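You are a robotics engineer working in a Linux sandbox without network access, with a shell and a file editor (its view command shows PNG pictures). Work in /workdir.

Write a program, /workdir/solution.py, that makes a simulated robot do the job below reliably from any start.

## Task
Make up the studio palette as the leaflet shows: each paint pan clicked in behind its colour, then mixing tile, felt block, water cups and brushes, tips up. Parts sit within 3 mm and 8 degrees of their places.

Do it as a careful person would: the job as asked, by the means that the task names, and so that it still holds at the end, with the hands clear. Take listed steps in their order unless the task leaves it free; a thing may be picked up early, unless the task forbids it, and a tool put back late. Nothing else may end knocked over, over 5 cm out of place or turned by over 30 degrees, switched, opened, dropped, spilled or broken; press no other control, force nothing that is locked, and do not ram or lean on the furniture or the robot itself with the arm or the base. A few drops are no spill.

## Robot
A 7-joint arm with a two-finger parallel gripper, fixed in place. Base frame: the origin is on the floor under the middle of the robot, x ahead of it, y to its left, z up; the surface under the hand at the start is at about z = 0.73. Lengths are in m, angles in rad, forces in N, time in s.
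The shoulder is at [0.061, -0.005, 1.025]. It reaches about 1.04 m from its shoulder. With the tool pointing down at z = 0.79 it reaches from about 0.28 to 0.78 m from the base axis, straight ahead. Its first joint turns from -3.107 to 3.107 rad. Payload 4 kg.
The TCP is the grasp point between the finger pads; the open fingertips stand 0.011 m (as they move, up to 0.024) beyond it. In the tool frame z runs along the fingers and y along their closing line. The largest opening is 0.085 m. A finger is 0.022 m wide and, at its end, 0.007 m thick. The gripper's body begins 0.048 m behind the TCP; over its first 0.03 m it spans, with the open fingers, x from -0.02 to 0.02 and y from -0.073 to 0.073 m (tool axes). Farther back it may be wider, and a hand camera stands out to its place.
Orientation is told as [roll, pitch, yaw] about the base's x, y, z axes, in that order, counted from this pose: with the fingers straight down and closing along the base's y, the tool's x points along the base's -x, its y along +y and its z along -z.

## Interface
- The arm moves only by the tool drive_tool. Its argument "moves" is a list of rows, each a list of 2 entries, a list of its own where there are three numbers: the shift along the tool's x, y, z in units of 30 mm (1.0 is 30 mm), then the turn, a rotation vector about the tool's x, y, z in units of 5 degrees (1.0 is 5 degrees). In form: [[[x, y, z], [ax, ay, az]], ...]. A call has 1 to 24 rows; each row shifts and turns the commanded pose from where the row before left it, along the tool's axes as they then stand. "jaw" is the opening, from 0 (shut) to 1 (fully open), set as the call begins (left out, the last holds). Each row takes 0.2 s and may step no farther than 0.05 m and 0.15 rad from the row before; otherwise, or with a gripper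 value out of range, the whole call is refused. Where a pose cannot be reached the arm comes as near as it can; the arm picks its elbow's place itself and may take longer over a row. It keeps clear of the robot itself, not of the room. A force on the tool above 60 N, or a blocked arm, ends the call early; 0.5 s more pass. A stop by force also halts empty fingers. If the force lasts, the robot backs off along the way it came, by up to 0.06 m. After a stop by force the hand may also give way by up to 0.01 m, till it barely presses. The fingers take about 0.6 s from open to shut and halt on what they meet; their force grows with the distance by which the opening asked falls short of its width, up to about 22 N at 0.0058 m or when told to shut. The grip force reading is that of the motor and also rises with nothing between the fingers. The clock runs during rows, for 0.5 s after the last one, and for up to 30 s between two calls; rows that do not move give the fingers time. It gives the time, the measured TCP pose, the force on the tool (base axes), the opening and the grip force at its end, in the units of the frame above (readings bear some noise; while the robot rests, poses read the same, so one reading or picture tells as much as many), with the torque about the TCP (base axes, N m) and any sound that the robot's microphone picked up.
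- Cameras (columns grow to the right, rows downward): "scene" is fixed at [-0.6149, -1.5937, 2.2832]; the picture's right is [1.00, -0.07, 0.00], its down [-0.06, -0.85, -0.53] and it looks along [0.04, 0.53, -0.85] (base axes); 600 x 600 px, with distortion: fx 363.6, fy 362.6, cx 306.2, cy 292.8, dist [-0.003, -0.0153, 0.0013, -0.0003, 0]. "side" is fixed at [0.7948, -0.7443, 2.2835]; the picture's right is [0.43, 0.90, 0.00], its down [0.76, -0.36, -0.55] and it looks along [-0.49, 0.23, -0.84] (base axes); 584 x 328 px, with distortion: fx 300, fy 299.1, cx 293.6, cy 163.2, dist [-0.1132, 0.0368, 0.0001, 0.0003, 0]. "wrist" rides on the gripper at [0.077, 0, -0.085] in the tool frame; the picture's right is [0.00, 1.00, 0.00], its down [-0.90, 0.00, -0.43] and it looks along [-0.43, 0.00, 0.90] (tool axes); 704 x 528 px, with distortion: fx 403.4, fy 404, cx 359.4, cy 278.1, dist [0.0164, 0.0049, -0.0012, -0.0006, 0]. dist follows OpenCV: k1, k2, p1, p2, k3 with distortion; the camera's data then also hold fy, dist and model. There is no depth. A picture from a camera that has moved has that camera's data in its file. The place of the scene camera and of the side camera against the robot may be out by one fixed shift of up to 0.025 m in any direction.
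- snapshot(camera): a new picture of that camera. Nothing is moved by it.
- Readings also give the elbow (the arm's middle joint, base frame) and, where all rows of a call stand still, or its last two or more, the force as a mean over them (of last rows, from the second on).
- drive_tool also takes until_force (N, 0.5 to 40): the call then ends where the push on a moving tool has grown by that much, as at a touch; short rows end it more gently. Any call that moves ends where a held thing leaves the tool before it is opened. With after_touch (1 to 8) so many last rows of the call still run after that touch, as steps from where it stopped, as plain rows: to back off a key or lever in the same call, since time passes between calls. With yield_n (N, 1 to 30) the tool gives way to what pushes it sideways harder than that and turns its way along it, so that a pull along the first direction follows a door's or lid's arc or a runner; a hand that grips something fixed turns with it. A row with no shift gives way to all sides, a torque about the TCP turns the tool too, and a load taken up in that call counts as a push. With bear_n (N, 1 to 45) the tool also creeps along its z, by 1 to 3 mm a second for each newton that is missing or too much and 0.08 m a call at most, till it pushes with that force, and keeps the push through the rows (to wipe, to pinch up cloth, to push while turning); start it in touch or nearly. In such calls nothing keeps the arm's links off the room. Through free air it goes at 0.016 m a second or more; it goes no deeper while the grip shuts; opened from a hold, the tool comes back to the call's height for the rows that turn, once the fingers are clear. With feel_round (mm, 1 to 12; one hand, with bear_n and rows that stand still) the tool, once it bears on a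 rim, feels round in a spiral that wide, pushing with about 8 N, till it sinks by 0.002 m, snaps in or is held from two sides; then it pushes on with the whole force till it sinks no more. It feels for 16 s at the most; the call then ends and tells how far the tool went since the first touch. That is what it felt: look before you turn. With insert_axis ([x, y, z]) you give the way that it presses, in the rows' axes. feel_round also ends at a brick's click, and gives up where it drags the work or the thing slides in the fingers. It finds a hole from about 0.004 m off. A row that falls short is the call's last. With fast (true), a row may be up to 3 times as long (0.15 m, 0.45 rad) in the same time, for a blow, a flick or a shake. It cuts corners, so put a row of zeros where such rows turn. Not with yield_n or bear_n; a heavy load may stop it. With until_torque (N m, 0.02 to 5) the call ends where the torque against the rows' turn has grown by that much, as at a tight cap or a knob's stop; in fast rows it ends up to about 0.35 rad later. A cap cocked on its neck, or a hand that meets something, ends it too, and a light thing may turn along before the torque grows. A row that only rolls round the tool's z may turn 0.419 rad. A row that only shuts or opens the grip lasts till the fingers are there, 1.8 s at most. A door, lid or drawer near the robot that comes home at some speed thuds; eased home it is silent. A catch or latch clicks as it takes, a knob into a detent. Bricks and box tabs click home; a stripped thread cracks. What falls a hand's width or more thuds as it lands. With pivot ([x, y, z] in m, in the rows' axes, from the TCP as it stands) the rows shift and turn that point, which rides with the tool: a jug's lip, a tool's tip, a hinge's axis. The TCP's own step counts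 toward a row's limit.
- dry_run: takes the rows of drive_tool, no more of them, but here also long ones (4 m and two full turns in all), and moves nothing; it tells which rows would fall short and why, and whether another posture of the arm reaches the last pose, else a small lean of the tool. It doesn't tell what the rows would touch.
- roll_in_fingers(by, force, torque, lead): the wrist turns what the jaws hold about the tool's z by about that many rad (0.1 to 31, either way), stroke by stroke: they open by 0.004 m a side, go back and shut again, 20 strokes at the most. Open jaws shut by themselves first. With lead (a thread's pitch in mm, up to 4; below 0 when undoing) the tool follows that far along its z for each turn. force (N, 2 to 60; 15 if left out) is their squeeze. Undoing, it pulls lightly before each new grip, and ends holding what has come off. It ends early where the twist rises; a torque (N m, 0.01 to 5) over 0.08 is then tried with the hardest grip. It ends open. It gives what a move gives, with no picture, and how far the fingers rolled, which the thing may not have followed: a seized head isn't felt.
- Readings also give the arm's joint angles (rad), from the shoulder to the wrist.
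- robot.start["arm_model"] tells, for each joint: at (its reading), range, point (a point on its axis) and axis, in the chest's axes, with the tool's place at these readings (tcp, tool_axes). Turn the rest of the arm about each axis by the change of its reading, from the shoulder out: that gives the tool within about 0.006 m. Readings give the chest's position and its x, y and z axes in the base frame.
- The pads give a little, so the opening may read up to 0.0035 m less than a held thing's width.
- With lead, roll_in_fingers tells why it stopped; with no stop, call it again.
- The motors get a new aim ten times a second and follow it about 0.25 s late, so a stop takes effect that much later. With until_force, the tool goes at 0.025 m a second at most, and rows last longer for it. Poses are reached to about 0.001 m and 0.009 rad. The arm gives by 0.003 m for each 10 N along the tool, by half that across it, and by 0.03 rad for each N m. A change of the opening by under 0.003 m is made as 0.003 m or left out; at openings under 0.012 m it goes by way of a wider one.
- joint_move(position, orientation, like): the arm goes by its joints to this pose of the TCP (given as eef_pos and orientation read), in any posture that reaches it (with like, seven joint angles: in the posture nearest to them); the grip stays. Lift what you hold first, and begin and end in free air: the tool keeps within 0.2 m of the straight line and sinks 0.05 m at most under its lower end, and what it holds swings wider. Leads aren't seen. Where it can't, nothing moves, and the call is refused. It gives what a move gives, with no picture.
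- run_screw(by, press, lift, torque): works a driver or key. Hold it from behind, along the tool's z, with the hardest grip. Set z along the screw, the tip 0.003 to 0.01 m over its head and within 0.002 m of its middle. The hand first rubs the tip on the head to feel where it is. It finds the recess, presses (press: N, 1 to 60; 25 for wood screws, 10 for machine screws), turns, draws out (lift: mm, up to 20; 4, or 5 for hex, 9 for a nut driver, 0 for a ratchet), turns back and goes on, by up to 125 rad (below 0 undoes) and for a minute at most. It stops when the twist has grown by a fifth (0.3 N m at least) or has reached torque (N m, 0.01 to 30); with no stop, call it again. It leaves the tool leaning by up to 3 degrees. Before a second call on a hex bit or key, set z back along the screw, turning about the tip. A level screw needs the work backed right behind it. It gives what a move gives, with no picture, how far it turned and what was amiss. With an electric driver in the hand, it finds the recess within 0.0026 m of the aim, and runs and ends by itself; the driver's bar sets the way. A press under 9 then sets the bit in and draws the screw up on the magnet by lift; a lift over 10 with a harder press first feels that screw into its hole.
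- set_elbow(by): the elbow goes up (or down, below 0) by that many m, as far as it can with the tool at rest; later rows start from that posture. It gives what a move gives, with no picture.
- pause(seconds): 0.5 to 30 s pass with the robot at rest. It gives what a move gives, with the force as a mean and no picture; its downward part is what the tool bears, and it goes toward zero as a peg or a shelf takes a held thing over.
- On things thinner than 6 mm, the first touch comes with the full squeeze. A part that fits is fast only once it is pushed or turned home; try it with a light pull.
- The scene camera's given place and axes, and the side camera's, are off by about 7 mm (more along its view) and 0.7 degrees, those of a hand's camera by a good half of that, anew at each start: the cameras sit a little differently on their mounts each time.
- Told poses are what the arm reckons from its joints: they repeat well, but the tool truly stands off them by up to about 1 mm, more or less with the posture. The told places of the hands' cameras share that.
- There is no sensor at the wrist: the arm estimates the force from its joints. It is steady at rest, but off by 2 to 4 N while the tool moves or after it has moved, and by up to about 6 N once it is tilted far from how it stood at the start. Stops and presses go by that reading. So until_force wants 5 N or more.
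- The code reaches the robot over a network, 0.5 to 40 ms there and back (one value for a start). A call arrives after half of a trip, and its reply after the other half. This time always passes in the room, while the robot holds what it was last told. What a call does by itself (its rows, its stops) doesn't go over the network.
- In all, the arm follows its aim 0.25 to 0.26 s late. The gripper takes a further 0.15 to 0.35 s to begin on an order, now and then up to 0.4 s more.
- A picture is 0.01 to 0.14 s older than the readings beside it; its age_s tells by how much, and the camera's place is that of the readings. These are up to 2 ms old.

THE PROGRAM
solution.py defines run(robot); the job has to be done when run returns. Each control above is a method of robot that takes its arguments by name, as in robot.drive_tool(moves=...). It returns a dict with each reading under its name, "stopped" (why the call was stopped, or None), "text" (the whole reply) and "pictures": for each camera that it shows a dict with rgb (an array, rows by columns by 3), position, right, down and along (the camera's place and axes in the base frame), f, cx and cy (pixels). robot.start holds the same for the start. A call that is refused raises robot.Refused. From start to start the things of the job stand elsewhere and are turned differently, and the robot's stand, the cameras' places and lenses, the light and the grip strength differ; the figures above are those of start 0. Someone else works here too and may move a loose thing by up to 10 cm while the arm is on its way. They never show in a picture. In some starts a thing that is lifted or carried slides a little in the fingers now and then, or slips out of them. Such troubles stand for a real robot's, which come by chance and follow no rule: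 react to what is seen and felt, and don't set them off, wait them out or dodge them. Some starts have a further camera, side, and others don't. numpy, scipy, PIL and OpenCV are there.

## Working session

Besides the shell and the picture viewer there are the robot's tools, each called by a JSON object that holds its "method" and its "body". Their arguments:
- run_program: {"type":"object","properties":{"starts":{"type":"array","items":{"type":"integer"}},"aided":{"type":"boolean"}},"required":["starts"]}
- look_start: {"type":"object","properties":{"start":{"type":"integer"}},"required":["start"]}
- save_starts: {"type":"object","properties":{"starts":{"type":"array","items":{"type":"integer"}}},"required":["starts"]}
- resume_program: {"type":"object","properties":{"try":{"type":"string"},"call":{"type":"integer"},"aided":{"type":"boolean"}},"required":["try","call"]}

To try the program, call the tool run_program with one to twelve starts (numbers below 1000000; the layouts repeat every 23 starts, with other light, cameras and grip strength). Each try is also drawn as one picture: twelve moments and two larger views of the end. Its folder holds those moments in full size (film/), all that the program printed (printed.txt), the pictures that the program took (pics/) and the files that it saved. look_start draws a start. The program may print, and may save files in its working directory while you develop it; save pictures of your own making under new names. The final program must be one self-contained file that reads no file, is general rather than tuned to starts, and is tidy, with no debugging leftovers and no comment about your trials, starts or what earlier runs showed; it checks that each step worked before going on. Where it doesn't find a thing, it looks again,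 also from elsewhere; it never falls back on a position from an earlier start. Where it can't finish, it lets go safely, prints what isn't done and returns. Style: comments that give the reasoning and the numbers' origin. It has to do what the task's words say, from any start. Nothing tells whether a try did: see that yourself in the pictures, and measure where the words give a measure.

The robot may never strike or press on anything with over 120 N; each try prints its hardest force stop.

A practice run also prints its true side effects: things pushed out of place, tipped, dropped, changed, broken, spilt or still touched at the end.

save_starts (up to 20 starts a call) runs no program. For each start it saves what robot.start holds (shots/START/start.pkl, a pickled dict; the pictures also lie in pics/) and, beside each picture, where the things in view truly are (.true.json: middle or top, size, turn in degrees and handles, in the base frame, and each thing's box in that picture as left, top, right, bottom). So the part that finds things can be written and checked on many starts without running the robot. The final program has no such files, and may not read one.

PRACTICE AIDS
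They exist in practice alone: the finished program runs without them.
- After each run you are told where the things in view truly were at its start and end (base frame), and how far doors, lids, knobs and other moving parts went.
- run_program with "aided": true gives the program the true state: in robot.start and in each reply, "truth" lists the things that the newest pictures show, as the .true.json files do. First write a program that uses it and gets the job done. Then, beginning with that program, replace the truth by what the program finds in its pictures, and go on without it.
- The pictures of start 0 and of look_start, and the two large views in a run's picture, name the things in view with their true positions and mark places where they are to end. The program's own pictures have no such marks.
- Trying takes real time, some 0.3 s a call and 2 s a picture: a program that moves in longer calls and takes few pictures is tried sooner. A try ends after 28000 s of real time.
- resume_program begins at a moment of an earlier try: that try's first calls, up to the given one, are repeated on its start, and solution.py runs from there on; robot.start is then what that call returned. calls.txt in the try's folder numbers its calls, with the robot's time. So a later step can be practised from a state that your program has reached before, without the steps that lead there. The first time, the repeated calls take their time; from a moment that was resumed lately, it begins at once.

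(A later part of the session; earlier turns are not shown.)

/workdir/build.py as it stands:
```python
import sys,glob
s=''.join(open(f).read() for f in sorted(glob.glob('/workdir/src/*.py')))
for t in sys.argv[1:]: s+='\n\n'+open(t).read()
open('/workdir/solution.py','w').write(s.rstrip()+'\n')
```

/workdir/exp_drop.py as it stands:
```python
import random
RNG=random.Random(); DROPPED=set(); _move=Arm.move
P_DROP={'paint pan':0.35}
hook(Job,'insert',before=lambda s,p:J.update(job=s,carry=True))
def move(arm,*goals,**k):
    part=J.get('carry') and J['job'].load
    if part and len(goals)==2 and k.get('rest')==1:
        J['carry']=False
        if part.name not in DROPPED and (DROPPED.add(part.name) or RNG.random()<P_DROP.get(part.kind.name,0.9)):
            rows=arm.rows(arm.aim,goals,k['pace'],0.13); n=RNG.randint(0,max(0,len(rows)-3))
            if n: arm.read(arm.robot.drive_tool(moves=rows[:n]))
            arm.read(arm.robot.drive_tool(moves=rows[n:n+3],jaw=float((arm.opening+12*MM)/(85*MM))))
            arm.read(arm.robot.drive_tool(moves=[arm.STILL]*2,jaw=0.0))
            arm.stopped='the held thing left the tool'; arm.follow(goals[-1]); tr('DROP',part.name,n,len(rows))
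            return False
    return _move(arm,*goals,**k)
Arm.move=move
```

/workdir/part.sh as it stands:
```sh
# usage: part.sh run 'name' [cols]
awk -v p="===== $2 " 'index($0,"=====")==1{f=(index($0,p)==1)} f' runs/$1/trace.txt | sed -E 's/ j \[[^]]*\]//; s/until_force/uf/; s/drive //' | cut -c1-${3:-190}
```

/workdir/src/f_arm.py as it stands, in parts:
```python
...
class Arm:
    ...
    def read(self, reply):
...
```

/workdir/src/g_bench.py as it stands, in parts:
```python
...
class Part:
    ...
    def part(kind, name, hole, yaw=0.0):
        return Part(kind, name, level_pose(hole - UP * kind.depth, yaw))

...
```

```bash
cd /workdir && f(){ bash part.sh "$1" "$2" 400 | grep -v dry | sed -E 's/ \[-?[0-9.]+, -?[0-9.]+, -?[0-9.]+\] F/ F/' | cut -c1-${3:-200}; }; f 022_start17042 'paint pan 11' 150 | sed -n 8,24p; echo; f 022_start12037 'paint pan 9' | head -20; echo;  f 022_start22047 'paint pan 6' 260| grep -v "^  #" | head -16; echo; f 022_start23048 'paint pan 11' 260 | grep -v "^  #"| head -9
```

```text
  #255 t364.7 1 {'jaw': 0.0} [644.8, 360.8, 767.3] F [0.3, 0.3, 2.8] w 20.0 44.1 
  #257 t366.1 4 {} [644.2, 360.5, 809.5] F [0.4, 0.4, 0.3] w 20.0 43.5 
  #258 t368.5 9 {} [536.1, 188.9, 809.5] F [1.7, 0.2, 0.3] w 20.0 44.0 
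  #259 PICTURE
track True [0.97] ([537.9, 64.7, 751.0], -85.3, 0.1)
see_load [0.2, 0.7, -0.1, 4.9, 0.5, -8.0] [0.92, 0.92, 0.64, 0.38] TRUE yellow paint pan [0.535, 0.189, 0.784] -86.0 0 [0.776, 0.792]
  #260 t370.5 6 {'uf': 8} [536.5, 189.7, 786.4] F [0.4, 0.6, 3.9] w 20.0 44.2 
  #261 t372.5 11 {'uf': 6} [536.6, 189.8, 782.0] F [-0.3, -0.3, 2.6] w 20.0 43.4 stopped in row 7: touch
contact foot rel seat [-0.44, 0.23, 4.9]
  #262 t382.7 2 {'bear_n': 9, 'feel_round': 3} [532.6, 187.2, 778.8] F [0.5, 1.0, 2.5] w 20.0 44.0 stopped in row 2: it sank and bears again, or is he
contact foot rel seat [1.4, -3.31, 1.71]
  #263 t383.5 1 {} [532.6, 187.2, 778.8] F [0.7, 0.9, 2.3] w 20.0 43.7 
  #264 t384.8 1 {'jaw': 0.28} [532.6, 187.2, 778.8] F [0.6, 0.8, 1.5] w 23.7 0.1 
  #266 t386.0 3 {} [532.8, 187.8, 813.7] F [0.3, 1.1, -0.3] w 23.7 0.0 
  #267 t387.2 3 {'jaw': 0.28} [535.7, 189.8, 813.0] F [-0.3, -0.5, 1.7] w 23.7 0.0 
  #268 PICTURE
track False [0.29, 0.16, 0.77] None

===== paint pan 9 real 476s
plan ('lean', 0.0, 'w', 20.0, 'turn', 0.0, 32.0, 0.1)
  #210 t318.0 2 {} [514.4, 126.6, 802.1] F [1.5, -0.1, 1.2] w 0.0 19.5 
  #211 t319.6 5 {'jaw': 0.38} [528.3, 304.6, 802.1] F [0.6, -1.9, 0.9] w 32.0 0.0 
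  #212 PICTURE
locate ([527.5, 304.2, 734.3], 0.1, 0.0) moved [-0.4, 0.1, 0.1, -0.5, 0.3, -3.5] [0.96, 0.88, 0.96, 0.77, 0.96] TRUE orange paint pan [0.528, 0.304, 0.742] -90.0 0 [0.734, 0.75]
  #213 t321.9 8 {'uf': 8} [528.0, 304.5, 765.8] F [0.9, -1.3, 1.1] w 32.0 0.2 
  #214 t323.2 1 {'jaw': 0.0} [527.9, 304.3, 766.0] F [1.2, -1.1, 1.4] w 0.0 20.2 
  #215 t324.3 1 {'jaw': 0.38} [527.9, 304.3, 766.0] F [1.1, -1.2, 1.4] w 32.0 0.1 
TROUBLE paint pan 9 is not between the fingers d=[-0.1, 0.0, 0.2, 0.4, -0.4, -0.1] ag 0.96 iv 1.00 [0.89, 0.91, 0.83, 0.96, 0.96, 0.94, 0.94, 0.63, 0.47, 0.96, 0.99, 0.96, 0.88, 0.96, 0.77, 0.96]
===== paint pan 9 real 483s
survey for 4
  #216 t326.9 10 {} [528.1, 304.8, 951.3] F [1.2, 0.8, 0.8] w 32.0 0.1 
  #217 t328.0 3 {'jaw': 0.82} [609.7, 332.0, 950.2] F [-0.5, -0.8, 0.0] w 69.8 0.1 
  #218 PICTURE
part paint pan 9 ok ([586.4, 378.4, 734.2], 2.3, 0.0) TRUE orange paint pan [0.587, 0.378, 0.742] -88.0 0 [0.734, 0.75]
part paint pan 10 ok ([702.0, 361.4, 734.3], 0.8, 0.0) TRUE green paint pan [0.702, 0.36, 0.742] -90.0 0 [0.734, 0.75]
part paint pan 11 ok ([643.8, 361.1, 734.2], 0.7, 0.0) TRUE yellow paint pan [0.644, 0.36, 0.742] -90.0 0 [0.734, 0.75]
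part paint pan 12 ok ([586.1, 304.7, 734.2], 0.4, 0.1) TRUE teal paint pan [0.586, 0.304, 0.742] -90.0 0 [0.734, 0.75]
plan ('lean', 0.0, 'w', 20.0, 'turn', 0.0, 32.0, 0.1)

===== paint pan 6 real 317s
plan ('lean', 0.0, 'w', 20.0, 'turn', 0.0, 32.0, 0.0)
TROUBLE paint pan 6 is not where it was seen d=[0.0, 0.0, 0.0, 0.0, -0.0, 0.0] ag 0.00 iv 0.00 [0.98, 0.97, 0.0, 0.0, 0.0, 0.0, 0.0, 0.0, 0.0, 0.0, 0.0, 0.0, 0.0, 0.0, 0.0, 0.0]
===== paint pan 6 real 323s
survey for 7
part paint pan 6 ok ([698.8, 288.0, 734.2], -3.5, 0.0) TRUE green paint pan [0.702, 0.36, 0.742] -90.0 0 [0.734, 0.75]
part paint pan 7 ok ([702.8, 416.5, 734.3], 0.2, 0.0) TRUE red paint pan [0.702, 0.416, 0.742] -90.0 0 [0.734, 0.75]
part paint pan 8 ok ([528.2, 360.7, 734.2], 0.0, 0.1) TRUE brown paint pan [0.528, 0.36, 0.742] -90.0 0 [0.734, 0.75]
part paint pan 9 ok ([528.1, 304.3, 734.2], -0.1, 0.1) TRUE orange paint pan [0.528, 0.304, 0.742] -90.0 0 [0.734, 0.75]
part paint pan 10 ok ([702.7, 360.4, 734.2], 0.3, 0.0) TRUE green paint pan [0.702, 0.36, 0.742] -90.0 0 [0.734, 0.75]
part paint pan 11 ok ([644.4, 360.5, 734.2], 0.2, 0.0) TRUE yellow paint pan [0.644, 0.36, 0.742] -90.0 0 [0.734, 0.75]
part paint pan 12 ok ([586.2, 304.3, 734.2], -0.2, 0.0) TRUE teal paint pan [0.586, 0.304, 0.742] -90.0 0 [0.734, 0.75]
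plan ('lean', 8.0, 'w', 20.0, 'turn', 0.0, 32.0, 0.0)
locate ([698.8, 288.4, 734.2], -3.0, 0.0) moved [-0.1, 0.4, 0.0, 0.9, 0.2, 7.8] [0.95, 0.79, 0.95, 0.76, 0.95] TRUE green paint pan [0.702, 0.36, 0.742] -90.0 0 [0.734, 0.75]
track True [0.97] ([551.2, 76.6, 750.2], -96.8, 0.0)
see_load [-0.0, 0.2, 0.3, 4.8, -6.9, -10.2] [0.96, 0.96, 0.45] TRUE pink paint pan [0.561, 0.096, 0.752] -97.0 0 [0.744, 0.76]

===== paint pan 11 real 475s
plan ('lean', 0.0, 'w', 20.0, 'turn', 0.0, 32.0, 0.0)
TROUBLE paint pan 11 is not where it was seen d=[-0.0, 0.0, 0.0, -0.0, 0.0, -0.0] ag 0.00 iv 0.00 [0.97, 0.98, 0.0, 0.0, 0.0, 0.0, 0.0, 0.0, 0.0, 0.0, 0.0, 0.0, 0.0, 0.0, 0.0, 0.0]
===== paint pan 11 real 480s
survey for 2
part paint pan 11 ok ([577.0, 408.2, 734.5], -2.4, 0.1) TRUE yellow paint pan [0.576, 0.408, 0.742] -92.0 0 [0.734, 0.75]
part paint pan 12 ok ([586.5, 304.4, 734.5], 0.0, 0.0) TRUE teal paint pan [0.586, 0.304, 0.742] -90.0 0 [0.734, 0.75]
plan ('lean', 0.0, 'w', 20.0, 'turn', 0.0, 32.0, 0.1)
locate ([576.2, 408.0, 734.5], -2.1, 0.0) moved [-0.8, -0.2, 0.0, 0.3, 1.5, 3.8] [0.99, 0.83, 0.99, 0.77, 0.99] TRUE yellow paint pan [0.576, 0.408, 0.742] -92.0 0 [0.734, 0.75]
```

```bash
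cd /workdir && f(){ bash part.sh "$1" "$2" 400 | grep -v dry | cut -c1-${3:-200}; }; f 022_start17042 'brush 1' 170 | sed -n 10,23p; echo; f 022_start13038 'brush 1' 170| sed -n 10,24p; echo;  f 022_start21046 'paint pan 6' 220| tail -22
```

```text
  #382 t524.2 7 {} [612.8, -66.6, 886.4] [-0.6, -31.8, -34.6] F [0.0, -0.2, 1.5] w 11.5 43.7 
  #383 PICTURE
track True [0.96] ([537.5, 64.2, 750.9], -84.9, 0.3)
see_load [-0.2, 0.3, -0.2, -4.6, -3.7, 0.3] [0.93, 0.93, 0.93, 0.93] TRUE mop brush [0.613, -0.067, 0.866] -75.0 1 [0.798, 0.933]
  #384 t526.1 6 {'uf': 8} [612.9, -66.0, 862.8] [-0.2, -32.2, -34.8] F [0.2, 0.0, 3.3] w 11.5 43.7 
  #385 t531.3 24 {'uf': 6} [612.3, -65.7, 838.0] [-0.1, -32.1, -34.8] F [0.5, 0.8, 3.8] w 11.5 44.2 stopped in row 23: touch
contact foot rel seat [0.42, -0.32, -0.04]
contact foot rel seat [0.42, -0.32, -0.04]
  #386 t532.0 1 {} [612.3, -65.8, 838.7] [-0.2, -32.2, -34.8] F [0.5, 1.0, 1.5] w 11.5 43.5 
  #387 t533.2 1 {'jaw': 0.28} [612.7, -65.8, 838.9] [-0.1, -32.1, -34.8] F [-0.1, 0.7, 1.9] w 24.0 0.1 
  #389 t535.2 6 {} [612.5, -65.2, 940.9] [-0.1, -32.1, -34.8] F [0.3, -0.7, 0.3] w 24.0 0.1 
  #390 PICTURE
track True [0.96] ([537.6, 64.0, 750.6], -84.8, 0.2)
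seated False brush 1 ag 0.99 iv 1.00 off [4.6, 0.2] turn 3.3 TRUE mop brush [0.609, -0.063, 0.818] -76.0 4 [0.75, 0.885]

  #403 t549.7 11 {} [636.0, -99.2, 885.6] [-0.4, -31.9, -31.8] F [-1.5, 1.0, 1.6] w 11.5 28.9 
  #404 PICTURE
track True [0.94] ([555.5, 25.9, 750.5], -82.3, 0.4)
see_load [-0.7, 0.1, 0.2, 2.1, 3.3, 0.1] [0.95, 0.95, 0.95, 0.85] TRUE mop brush [0.636, -0.099, 0.866] -88.0 0 [0.798, 0.933]
  #405 t551.4 5 {'uf': 8} [635.8, -98.7, 861.2] [-0.1, -32.2, -32.0] F [-1.9, 0.7, 0.9] w 11.5 28.2 
  #406 t556.7 24 {'uf': 6} [635.5, -98.7, 837.1] [-0.1, -32.2, -32.0] F [-1.7, 1.1, 1.8] w 11.5 28.6 stopped in row 24: touch
contact foot rel seat [-0.86, -0.31, 0.25]
contact foot rel seat [-0.86, -0.31, 0.25]
  #407 t557.4 1 {} [635.3, -99.0, 837.8] [-0.1, -32.2, -32.0] F [-0.5, 0.6, 0.0] w 11.5 28.9 
  #408 t558.5 1 {'jaw': 0.28} [635.4, -99.0, 837.9] [-0.1, -32.2, -32.0] F [-0.6, 0.6, 0.1] w 23.9 0.0 
  #410 t560.4 6 {} [635.1, -98.9, 940.0] [-0.1, -32.2, -32.0] F [-0.2, -0.4, 1.1] w 23.9 0.0 
  #411 PICTURE
track True [0.98] ([555.4, 25.4, 749.9], -82.1, 0.2)
seated False brush 1 ag 1.00 iv 1.00 off [2.5, 2.1] turn 2.3 TRUE mop brush [0.638, -0.102, 0.818] -88.0 3 [0.75, 0.885]
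TROUBLE brush 1 is not in its place yet d=[-1.8, 0.5, 0.5, -46.5, 24.7, 6.9] ag 0.30 iv 1.00 [0.94, 0.95, 0.95, 0.95, 0.85, 0.98, 1.0, 1.0, 0.64, 1.0, 0.17, 0.18, 0.13, 0

locate ([459.1, 118.4, 750.2], 0.9, 8.7) moved [0.1, 0.3, -0.2, 1.1, 0.2, -5.8] [0.91] TRUE pink paint pan [0.475, 0.08, 0.752] -88.0 0 [0.744, 0.76]
  #203 t372.4 9 {'uf': 8} [459.2, 123.2, 782.0] [-8.7, 0.2, 0.6] F [1.3, -1.2, -0.8] w 31.4 0.1 
  #204 t373.5 1 {'jaw': 0.0} [459.1, 123.1, 782.0] [-8.7, 0.2, 0.6] F [1.1, -1.3, -1.0] w 20.7 26.3 
  #206 t374.7 3 {} [459.2, 123.1, 810.4] [-8.7, 0.2, 0.6] F [2.0, -1.5, -1.9] w 20.7 26.8 
  #207 t376.2 5 {} [417.8, 77.6, 810.3] [-0.3, -0.2, 1.2] F [-0.7, 0.3, -0.4] w 20.7 26.3 
  #208 PICTURE
track True [0.97] ([466.6, 59.1, 750.9], -88.1, 0.1)
see_load [0.1, 0.4, 0.1, 11.0, -5.5, -20.9] [0.52, 0.51, 0.62, 0.62, 0.42, 0.59, 0.23, 0.5, 0.63, 0.62] TRUE pink paint pan [0.475, 0.08, 0.752] -88.0 0 [0.744, 0.76]
  #209 t378.4 6 {'uf': 8} [418.1, 77.3, 785.5] [-0.7, 0.2, 2.8] F [0.4, -1.7, -0.7] w 20.7 26.5 
  #210 t380.9 11 {'uf': 6} [418.6, 76.7, 778.1] [-0.7, 0.2, 2.7] F [2.4, -1.6, 1.6] w 20.7 26.9 stopped in row 10: touch
contact foot rel seat [0.79, 0.52, 1.45]
contact foot rel seat [0.79, 0.52, 1.45]
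  #211 t381.6 1 {} [418.3, 76.8, 778.3] [-0.8, 0.1, 2.6] F [4.1, -3.1, -0.3] w 20.7 27.2 
  #212 t382.7 1 {'jaw': 0.28} [418.1, 77.2, 778.2] [-0.7, 0.4, 2.6] F [2.5, -1.2, -1.3] w 24.4 0.1 
  #214 t383.9 3 {} [418.4, 77.3, 813.0] [-0.7, 0.3, 2.6] F [2.0, -2.5, -1.3] w 24.4 0.0 
  #215 t385.0 3 {'jaw': 0.28} [418.4, 77.8, 812.5] [0.0, -0.1, 1.8] F [2.0, -3.0, -0.6] w 24.4 0.1 
  #216 PICTURE
track True [0.97] ([466.9, 59.3, 750.6], -88.1, 0.1)
seated True paint pan 6 ag 0.98 iv 1.00 off [0.1, 0.7] turn 1.0 TRUE pink paint pan [0.475, 0.08, 0.752] -88.0 0 [0.744, 0.76]
  #218 t386.7 3 {'jaw': 0.0} [418.4, 77.8, 812.6] [0.0, -0.1, 1.8] F [1.9, -2.9, -0.7] w 0.0 22.1 
  #219 t387.6 2 {} [418.1, 77.7, 790.1] [0.0, -0.1, 1.8] F [1.1, -0.7, 0.1] w 0.0 21.2 
  #220 t390.8 17 {'uf': 27} [418.3, 77.9, 783.9] [0.0, 0.0, 1.8] F [0.5, -2.5, 1.5] w 0.0 17.2 stopped in row 13: touch heard: snap
```

```bash
cd /workdir && python - <<'E'
s=open('exp_drop.py').read()
s=s.replace("P_DROP={'paint pan':0.35}","P_DROP={'paint pan':0.3}\n_print=print\ndef print(*a,**k):\n    if k or not str(a[0]).startswith('Note'): _print(*a,**k)")
s=s.replace("P_DROP.get(part.kind.name,0.9)","P_DROP.get(part.kind.name,0.6)")
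open('exp_drop.py','w').write(s)
E
python build.py tail_dev.py exp_drop.py
```

```text
(no output)
```

{"method": "run_program", "body": {"starts": [30001,30004,30007,30010,30013,30016,30019,30022], "aided": true}}

```text
start 30001: the program ran to its end; ended at 966 s after 616 calls; force stops 0; side effects: none; picture: runs/023_start30001/film.png
truly, at the start (base frame, m): studio palette middle [0.567, 0.069, 0.751], turned -98.0 degrees; water cup middle [0.613, -0.169, 0.757], turned -83.0 degrees; mop brush middle [0.677, -0.167, 0.805], turned -83.0 degrees; water cup middle [0.623, -0.249, 0.757], turned -83.0 degrees; mop brush middle [0.685, -0.237, 0.805], turned -83.0 degrees; mixing tile middle [0.557, -0.216, 0.746], turned -83.0 degrees; felt blotting block middle [0.499, -0.223, 0.749], turned -83.0 degrees; yellow paint pan middle [0.644, 0.36, 0.742], turned -90.0 degrees; orange paint pan middle [0.528, 0.304, 0.742], turned -90.0 degrees; red paint pan middle [0.702, 0.416, 0.742], turned -90.0 degrees; pink paint pan middle [0.586, 0.36, 0.742], turned -90.0 degrees; purple paint pan middle [0.702, 0.304, 0.742], turned -90.0 degrees; blue paint pan middle [0.528, 0.416, 0.742], turned -90.0 degrees; teal paint pan middle [0.586, 0.304, 0.742], turned -90.0 degrees; green paint pan middle [0.702, 0.36, 0.742], turned -90.0 degrees; brown paint pan middle [0.528, 0.36, 0.742], turned -90.0 degrees
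truly, at the end (base frame, m): studio palette middle [0.564, 0.07, 0.751], turned -97.0 degrees; water cup middle [0.555, -0.045, 0.763], turned -90.0 degrees; mop brush middle [0.609, -0.072, 0.817], turned -152.0 degrees; water cup middle [0.498, -0.038, 0.763], turned -114.0 degrees; mop brush middle [0.615, -0.027, 0.817], turned -103.0 degrees; mixing tile middle [0.635, 0.146, 0.752], turned -98.0 degrees; felt blotting block middle [0.622, 0.044, 0.755], turned -98.0 degrees; yellow paint pan middle [0.588, 0.193, 0.752], turned -97.0 degrees; orange paint pan middle [0.584, 0.158, 0.752], turned -97.0 degrees; red paint pan middle [0.579, 0.123, 0.752], turned -98.0 degrees; pink paint pan middle [0.575, 0.089, 0.752], turned -97.0 degrees; purple paint pan middle [0.57, 0.054, 0.752], turned -98.0 degrees; blue paint pan middle [0.566, 0.019, 0.752], turned -97.0 degrees; teal paint pan middle [0.533, 0.2, 0.752], turned -98.0 degrees; green paint pan middle [0.528, 0.165, 0.752], turned -98.0 degrees; brown paint pan middle [0.524, 0.131, 0.752], turned -97.0 degrees
The palette is made up.

start 30004: the program ran to its end; ended at 2853 s after 1245 calls; force stops 0; side effects: none; picture: runs/023_start30004/film.png
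truly, at the start (base frame, m): studio palette middle [0.54, 0.073, 0.751], turned -93.0 degrees; water cup middle [0.63, -0.156, 0.757], turned 96.0 degrees; mop brush middle [0.688, -0.166, 0.805], turned -86.0 degrees; water cup middle [0.63, -0.245, 0.757], turned -86.0 degrees; mop brush middle [0.693, -0.236, 0.805], turned -86.0 degrees; mixing tile middle [0.566, -0.209, 0.746], turned -86.0 degrees; felt blotting block middle [0.5, -0.195, 0.749], turned 16.0 degrees; yellow paint pan middle [0.644, 0.36, 0.742], turned -90.0 degrees; orange paint pan middle [0.528, 0.304, 0.742], turned -90.0 degrees; red paint pan middle [0.702, 0.416, 0.742], turned -90.0 degrees; pink paint pan middle [0.586, 0.36, 0.742], turned -90.0 degrees; purple paint pan middle [0.702, 0.304, 0.742], turned -90.0 degrees; blue paint pan middle [0.528, 0.416, 0.742], turned -90.0 degrees; teal paint pan middle [0.586, 0.304, 0.742], turned -90.0 degrees; green paint pan middle [0.702, 0.36, 0.742], turned -90.0 degrees; brown paint pan middle [0.528, 0.36, 0.742], turned -90.0 degrees
truly, at the end (base frame, m): studio palette middle [0.539, 0.072, 0.751], turned -93.0 degrees; water cup middle [0.48, -0.04, 0.763], turned 83.0 degrees; mop brush middle [0.594, -0.066, 0.817], turned 71.0 degrees; water cup middle [0.538, -0.043, 0.763], turned -110.0 degrees; mop brush middle [0.596, -0.021, 0.817], turned -77.0 degrees; mixing tile middle [0.603, 0.154, 0.752], turned -93.0 degrees; felt blotting block middle [0.597, 0.051, 0.755], turned 86.0 degrees; yellow paint pan middle [0.554, 0.197, 0.752], turned -93.0 degrees; orange paint pan middle [0.552, 0.162, 0.752], turned -93.0 degrees; red paint pan middle [0.55, 0.127, 0.752], turned -93.0 degrees; pink paint pan middle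 [0.548, 0.092, 0.752], turned -93.0 degrees; purple paint pan middle [0.546, 0.057, 0.752], turned -94.0 degrees; blue paint pan middle [0.544, 0.022, 0.752], turned -93.0 degrees; teal paint pan middle [0.498, 0.2, 0.752], turned -93.0 degrees; green paint pan middle [0.496, 0.165, 0.752], turned -93.0 degrees; brown paint pan middle [0.494, 0.13, 0.752], turned -93.0 degrees
The palette is made up.

start 30007: the program ran to its end; ended at 1220 s after 762 calls; force stops 0; side effects: none; picture: runs/023_start30007/film.png
truly, at the start (base frame, m): studio palette middle [0.541, 0.015, 0.751], turned -83.0 degrees; water cup middle [0.645, -0.239, 0.757], turned -90.0 degrees; mop brush middle [0.708, -0.245, 0.805], turned -90.0 degrees; water cup middle [0.645, -0.319, 0.757], turned -90.0 degrees; mop brush middle [0.708, -0.315, 0.805], turned -90.0 degrees; mixing tile middle [0.584, -0.279, 0.746], turned -90.0 degrees; felt blotting block middle [0.525, -0.278, 0.749], turned -90.0 degrees; yellow paint pan middle [0.644, 0.31, 0.742], turned -90.0 degrees; orange paint pan middle [0.528, 0.254, 0.742], turned -90.0 degrees; red paint pan middle [0.702, 0.366, 0.742], turned -90.0 degrees; pink paint pan middle [0.586, 0.31, 0.742], turned -90.0 degrees; purple paint pan middle [0.702, 0.254, 0.742], turned -90.0 degrees; blue paint pan middle [0.528, 0.366, 0.742], turned -90.0 degrees; teal paint pan middle [0.586, 0.254, 0.742], turned -90.0 degrees; green paint pan middle [0.702, 0.31, 0.742], turned -90.0 degrees; brown paint pan middle [0.528, 0.31, 0.742], turned -90.0 degrees
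truly, at the end (base frame, m): studio palette middle [0.537, 0.012, 0.751], turned -83.0 degrees; water cup middle [0.499, -0.109, 0.763], turned -98.0 degrees; mop brush middle [0.611, -0.07, 0.817], turned -76.0 degrees; water cup middle [0.558, -0.102, 0.763], turned -93.0 degrees; mop brush middle [0.617, -0.114, 0.817], turned -104.0 degrees; mixing tile middle [0.586, 0.104, 0.752], turned -83.0 degrees; felt blotting block middle [0.599, 0.001, 0.755], turned -83.0 degrees; yellow paint pan middle [0.529, 0.137, 0.752], turned -82.0 degrees; orange paint pan middle [0.533, 0.102, 0.752], turned -83.0 degrees; red paint pan middle [0.538, 0.067, 0.752], turned -83.0 degrees; pink paint pan middle [0.542, 0.033, 0.752], turned -83.0 degrees; purple paint pan middle [0.547, -0.002, 0.752], turned -83.0 degrees; blue paint pan middle [0.551, -0.037, 0.752], turned -83.0 degrees; teal paint pan middle [0.473, 0.13, 0.752], turned -83.0 degrees; green paint pan middle [0.478, 0.095, 0.752], turned -83.0 degrees; brown paint pan middle [0.482, 0.06, 0.752], turned -83.0 degrees
The palette is made up.

start 30010: the program ran to its end; ended at 837 s after 544 calls; force stops 0; side effects: none; picture: runs/023_start30010/film.png
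truly, at the start (base frame, m): studio palette middle [0.542, 0.07, 0.751], turned -103.0 degrees; water cup middle [0.64, -0.165, 0.757], turned -90.0 degrees; mop brush middle [0.703, -0.17, 0.805], turned -90.0 degrees; water cup middle [0.64, -0.245, 0.757], turned -90.0 degrees; mop brush middle [0.703, -0.24, 0.805], turned -90.0 degrees; mixing tile middle [0.579, -0.205, 0.746], turned -90.0 degrees; felt blotting block middle [0.513, -0.185, 0.749], turned -171.0 degrees; yellow paint pan middle [0.644, 0.36, 0.742], turned -90.0 degrees; orange paint pan middle [0.528, 0.304, 0.742], turned -90.0 degrees; red paint pan middle [0.702, 0.416, 0.742], turned -90.0 degrees; pink paint pan middle [0.586, 0.36, 0.742], turned -90.0 degrees; purple paint pan middle [0.702, 0.304, 0.742], turned -90.0 degrees; blue paint pan middle [0.528, 0.416, 0.742], turned -90.0 degrees; teal paint pan middle [0.586, 0.304, 0.742], turned -90.0 degrees; green paint pan middle [0.702, 0.36, 0.742], turned -90.0 degrees; brown paint pan middle [0.528, 0.36, 0.742], turned -90.0 degrees
truly, at the end (base frame, m): studio palette middle [0.54, 0.07, 0.751], turned -103.0 degrees; water cup middle [0.52, -0.045, 0.763], turned -80.0 degrees; mop brush middle [0.571, -0.076, 0.817], turned -82.0 degrees; water cup middle [0.463, -0.031, 0.763], turned -90.0 degrees; mop brush middle [0.581, -0.032, 0.817], turned -92.0 degrees; mixing tile middle [0.617, 0.138, 0.752], turned -103.0 degrees; felt blotting block middle [0.594, 0.039, 0.755], turned -103.0 degrees; yellow paint pan middle [0.576, 0.19, 0.752], turned -103.0 degrees; orange paint pan middle [0.568, 0.155, 0.752], turned -103.0 degrees; red paint pan middle [0.56, 0.121, 0.752], turned -103.0 degrees; pink paint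 pan middle [0.552, 0.087, 0.752], turned -103.0 degrees; purple paint pan middle [0.544, 0.053, 0.752], turned -103.0 degrees; blue paint pan middle [0.536, 0.019, 0.752], turned -103.0 degrees; teal paint pan middle [0.521, 0.202, 0.752], turned -103.0 degrees; green paint pan middle [0.513, 0.168, 0.752], turned -103.0 degrees; brown paint pan middle [0.505, 0.134, 0.752], turned -103.0 degrees
The palette is made up.

start 30013: the program ran to its end; ended at 2190 s after 1207 calls; force stops 0; side effects: none; picture: runs/023_start30013/film.png
truly, at the start (base frame, m): studio palette middle [0.544, 0.072, 0.751], turned -103.0 degrees; water cup middle [0.64, -0.165, 0.757], turned -90.0 degrees; mop brush middle [0.703, -0.17, 0.805], turned -90.0 degrees; water cup middle [0.64, -0.245, 0.757], turned -90.0 degrees; mop brush middle [0.703, -0.24, 0.805], turned -90.0 degrees; mixing tile middle [0.579, -0.205, 0.746], turned -90.0 degrees; felt blotting block middle [0.52, -0.205, 0.749], turned -90.0 degrees; yellow paint pan middle [0.644, 0.36, 0.742], turned -90.0 degrees; orange paint pan middle [0.528, 0.304, 0.742], turned -90.0 degrees; red paint pan middle [0.702, 0.416, 0.742], turned -90.0 degrees; pink paint pan middle [0.586, 0.36, 0.742], turned -90.0 degrees; purple paint pan middle [0.702, 0.304, 0.742], turned -90.0 degrees; blue paint pan middle [0.528, 0.416, 0.742], turned -90.0 degrees; teal paint pan middle [0.586, 0.304, 0.742], turned -90.0 degrees; green paint pan middle [0.702, 0.36, 0.742], turned -90.0 degrees; brown paint pan middle [0.528, 0.36, 0.742], turned -90.0 degrees
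truly, at the end (base frame, m): studio palette middle [0.541, 0.071, 0.751], turned -103.0 degrees; water cup middle [0.513, -0.112, 0.756], turned -107.0 degrees; mop brush middle [0.572, -0.075, 0.817], turned -80.0 degrees; water cup middle [0.521, -0.042, 0.763], turned -104.0 degrees; mop brush middle [0.582, -0.031, 0.817], turned 140.0 degrees; mixing tile middle [0.619, 0.139, 0.752], turned -104.0 degrees; felt blotting block middle [0.596, 0.04, 0.755], turned -104.0 degrees; blue paint pan middle [0.538, 0.021, 0.752], turned -104.0 degrees; silver paint pan middle [0.483, 0.033, 0.752], turned -104.0 degrees; brush stand middle [0.615, -0.205, 0.747], turned -90.0 degrees; palette leaflet middle [0.869, 0.061, 0.863], turned -91.0 degrees
Not done: water cup 2

start 30016: the program ran to its end; ended at 1376 s after 877 calls; force stops 0; side effects: none; picture: runs/023_start30016/film.png
truly, at the start (base frame, m): studio palette middle [0.564, 0.071, 0.751], turned -87.0 degrees; water cup middle [0.602, -0.162, 0.757], turned -86.0 degrees; mop brush middle [0.665, -0.162, 0.805], turned -86.0 degrees; water cup middle [0.608, -0.242, 0.757], turned -86.0 degrees; mop brush middle [0.67, -0.232, 0.805], turned -86.0 degrees; mixing tile middle [0.544, -0.206, 0.746], turned -86.0 degrees; felt blotting block middle [0.473, -0.23, 0.749], turned -133.0 degrees; yellow paint pan middle [0.644, 0.36, 0.742], turned -90.0 degrees; orange paint pan middle [0.528, 0.304, 0.742], turned -90.0 degrees; red paint pan middle [0.702, 0.416, 0.742], turned -90.0 degrees; pink paint pan middle [0.586, 0.36, 0.742], turned -90.0 degrees; purple paint pan middle [0.702, 0.304, 0.742], turned -90.0 degrees; blue paint pan middle [0.528, 0.416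, 0.742], turned -90.0 degrees; teal paint pan middle [0.586, 0.304, 0.742], turned -90.0 degrees; green paint pan middle [0.702, 0.36, 0.742], turned -90.0 degrees; brown paint pan middle [0.528, 0.36, 0.742], turned -90.0 degrees
truly, at the end (base frame, m): studio palette middle [0.56, 0.07, 0.751], turned -86.0 degrees; water cup middle [0.575, -0.044, 0.763], turned -73.0 degrees; mop brush middle [0.633, -0.059, 0.817], turned -151.0 degrees; water cup middle [0.517, -0.049, 0.763], turned -91.0 degrees; mop brush middle [0.629, -0.015, 0.817], turned -50.0 degrees; mixing tile middle [0.613, 0.159, 0.752], turned -86.0 degrees; felt blotting block middle [0.621, 0.057, 0.755], turned -85.0 degrees; yellow paint pan middle [0.558, 0.195, 0.752], turned -85.0 degrees; orange paint pan middle [0.561, 0.16, 0.752], turned -85.0 degrees; red paint pan middle [0.563, 0.125, 0.752], turned -86.0 degrees; pink paint pan middle [0.566, 0.09, 0.752], turned -86.0 degrees; purple paint pan middle [0.569, 0.055, 0.752], turned -86.0 degrees; blue paint pan middle [0.572, 0.021, 0.752], turned -85.0 degrees; teal paint pan middle [0.502, 0.191, 0.752], turned -85.0 degrees; green paint pan middle [0.505, 0.156, 0.752], turned -85.0 degrees; brown paint pan middle [0.508, 0.121, 0.752], turned -86.0 degrees
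The palette is made up.

start 30019: the program ran to its end; ended at 1149 s after 689 calls; force stops 0; side effects: none; picture: runs/023_start30019/film.png
truly, at the start (base frame, m): studio palette middle [0.543, -0.035, 0.751], turned -91.0 degrees; water cup middle [0.649, -0.282, 0.757], turned -97.0 degrees; mop brush middle [0.71, -0.295, 0.805], turned -97.0 degrees; water cup middle [0.639, -0.362, 0.757], turned -97.0 degrees; mop brush middle [0.702, -0.365, 0.805], turned -97.0 degrees; mixing tile middle [0.583, -0.315, 0.746], turned -97.0 degrees; felt blotting block middle [0.509, -0.312, 0.749], turned 180.0 degrees; yellow paint pan middle [0.644, 0.26, 0.742], turned -90.0 degrees; orange paint pan middle [0.528, 0.204, 0.742], turned -90.0 degrees; red paint pan middle [0.702, 0.316, 0.742], turned -90.0 degrees; pink paint pan middle [0.586, 0.26, 0.742], turned -90.0 degrees; purple paint pan middle [0.702, 0.204, 0.742], turned -90.0 degrees; blue paint pan middle [0.528, 0.316, 0.742], turned -90.0 degrees; teal paint pan middle [0.586, 0.204, 0.742], turned -90.0 degrees; green paint pan middle [0.702, 0.26, 0.742], turned -90.0 degrees; brown paint pan middle [0.528, 0.26, 0.742], turned -90.0 degrees
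truly, at the end (base frame, m): studio palette middle [0.542, -0.035, 0.751], turned -90.0 degrees; water cup middle [0.49, -0.151, 0.763], turned -90.0 degrees; mop brush middle [0.604, -0.171, 0.817], turned 65.0 degrees; water cup middle [0.548, -0.15, 0.763], turned -118.0 degrees; mop brush middle [0.604, -0.126, 0.817], turned -59.0 degrees; mixing tile middle [0.603, 0.05, 0.752], turned -90.0 degrees; felt blotting block middle [0.602, -0.054, 0.755], turned -90.0 degrees; yellow paint pan middle [0.551, 0.09, 0.752], turned -90.0 degrees; orange paint pan middle [0.551, 0.055, 0.752], turned -90.0 degrees; red paint pan middle [0.551, 0.02, 0.752], turned -90.0 degrees; pink paint pan middle [0.551, -0.015, 0.752], turned -90.0 degrees; purple paint pan middle [0.55, -0.05, 0.752], turned -90.0 degrees; blue paint pan middle [0.55, -0.085, 0.752], turned -90.0 degrees; teal paint pan middle [0.495, 0.09, 0.752], turned -90.0 degrees; green paint pan middle [0.495, 0.055, 0.752], turned -90.0 degrees; brown paint pan middle [0.495, 0.02, 0.752], turned -91.0 degrees
The palette is made up.

start 30022: the program ran to its end; ended at 1298 s after 778 calls; force stops 0; side effects: none; picture: runs/023_start30022/film.png
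truly, at the start (base frame, m): studio palette middle [0.547, 0.069, 0.751], turned -88.0 degrees; water cup middle [0.613, -0.173, 0.757], turned -76.0 degrees; mop brush middle [0.676, -0.162, 0.805], turned -76.0 degrees; water cup middle [0.646, -0.247, 0.757], turned -111.0 degrees; mop brush middle [0.693, -0.23, 0.805], turned -76.0 degrees; mixing tile middle [0.564, -0.227, 0.746], turned -76.0 degrees; felt blotting block middle [0.492, -0.243, 0.749], turned -156.0 degrees; yellow paint pan middle [0.644, 0.36, 0.742], turned -90.0 degrees; orange paint pan middle [0.528, 0.304, 0.742], turned -90.0 degrees; red paint pan middle [0.702, 0.416, 0.742], turned -90.0 degrees; pink paint pan middle [0.586, 0.36, 0.742], turned -90.0 degrees; purple paint pan middle [0.702, 0.304, 0.742], turned -90.0 degrees; blue paint pan middle [0.528, 0.416, 0.742], turned -90.0 degrees; teal paint pan middle [0.586, 0.304, 0.742], turned -90.0 degrees; green paint pan middle [0.702, 0.36, 0.742], turned -90.0 degrees; brown paint pan middle [0.528, 0.36, 0.742], turned -90.0 degrees
truly, at the end (base frame, m): studio palette middle [0.546, 0.068, 0.751], turned -88.0 degrees; water cup middle [0.557, -0.046, 0.763], turned -110.0 degrees; mop brush middle [0.615, -0.064, 0.817], turned 137.0 degrees; water cup middle [0.5, -0.049, 0.763], turned -92.0 degrees; mop brush middle [0.613, -0.019, 0.817], turned -73.0 degrees; mixing tile middle [0.603, 0.155, 0.752], turned -88.0 degrees; felt blotting block middle [0.606, 0.052, 0.755], turned -88.0 degrees; yellow paint pan middle [0.549, 0.194, 0.752], turned -87.0 degrees; orange paint pan middle [0.55, 0.159, 0.752], turned -88.0 degrees; red paint pan middle [0.552, 0.124, 0.752], turned -87.0 degrees; pink paint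 pan middle [0.553, 0.089, 0.752], turned -87.0 degrees; purple paint pan middle [0.555, 0.054, 0.752], turned -88.0 degrees; blue paint pan middle [0.556, 0.019, 0.752], turned -88.0 degrees; teal paint pan middle [0.493, 0.191, 0.752], turned -88.0 degrees; green paint pan middle [0.494, 0.156, 0.752], turned 92.0 degrees; brown paint pan middle [0.496, 0.121, 0.752], turned -87.0 degrees
The palette is made up.
```

```bash
cd /workdir && ls && wc -l src/* && cat build.py
```

```text
R.pkl
R18.pkl
build.py
cal0.py
cases
colours.pkl
cupF.pkl
dev.py
digest.py
e1.py
ed.py
exp_base.py
exp_brush.py
exp_drop.py
exp_finger.py
exp_rim.py
fit2.py
fitgeo.py
fitpan.py
geo.py
m0.npy
mont.py
old
part.sh
pics
runs
sf1.py
sf2.py
sf3.py
sf4.py
sf5.py
shapefit.py
shots
solution.py
src
start0
t1.py
t10.py
t11.py
t12.py
t13.py
t14.py
t15.py
t16.py
t17.py
t18.out
t18.py
t19.py
t2.py
t20.py
t21.py
t22.py
t23.py
t24.py
t25.py
t26.py
t27.py
t28.out
t28.py
t29.py
t3.py
t30.py
t31.py
t32.py
t33.py
t34.py
t4.py
t5.py
t6.py
t7.py
t8.py
t9.py
tail_dev.py
tail_survey.py
v
  108 src/a_geom.py
  103 src/b_shapes.py
  289 src/c_kit.py
  188 src/d_view.py
  123 src/e_find.py
  116 src/f_arm.py
  424 src/g_bench.py
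  364 src/h_job.py
 1715 total
import sys,glob
s=''.join(open(f).read() for f in sorted(glob.glob('/workdir/src/*.py')))
for t in sys.argv[1:]: s+='\n\n'+open(t).read()
open('/workdir/solution.py','w').write(s.rstrip()+'\n')
```

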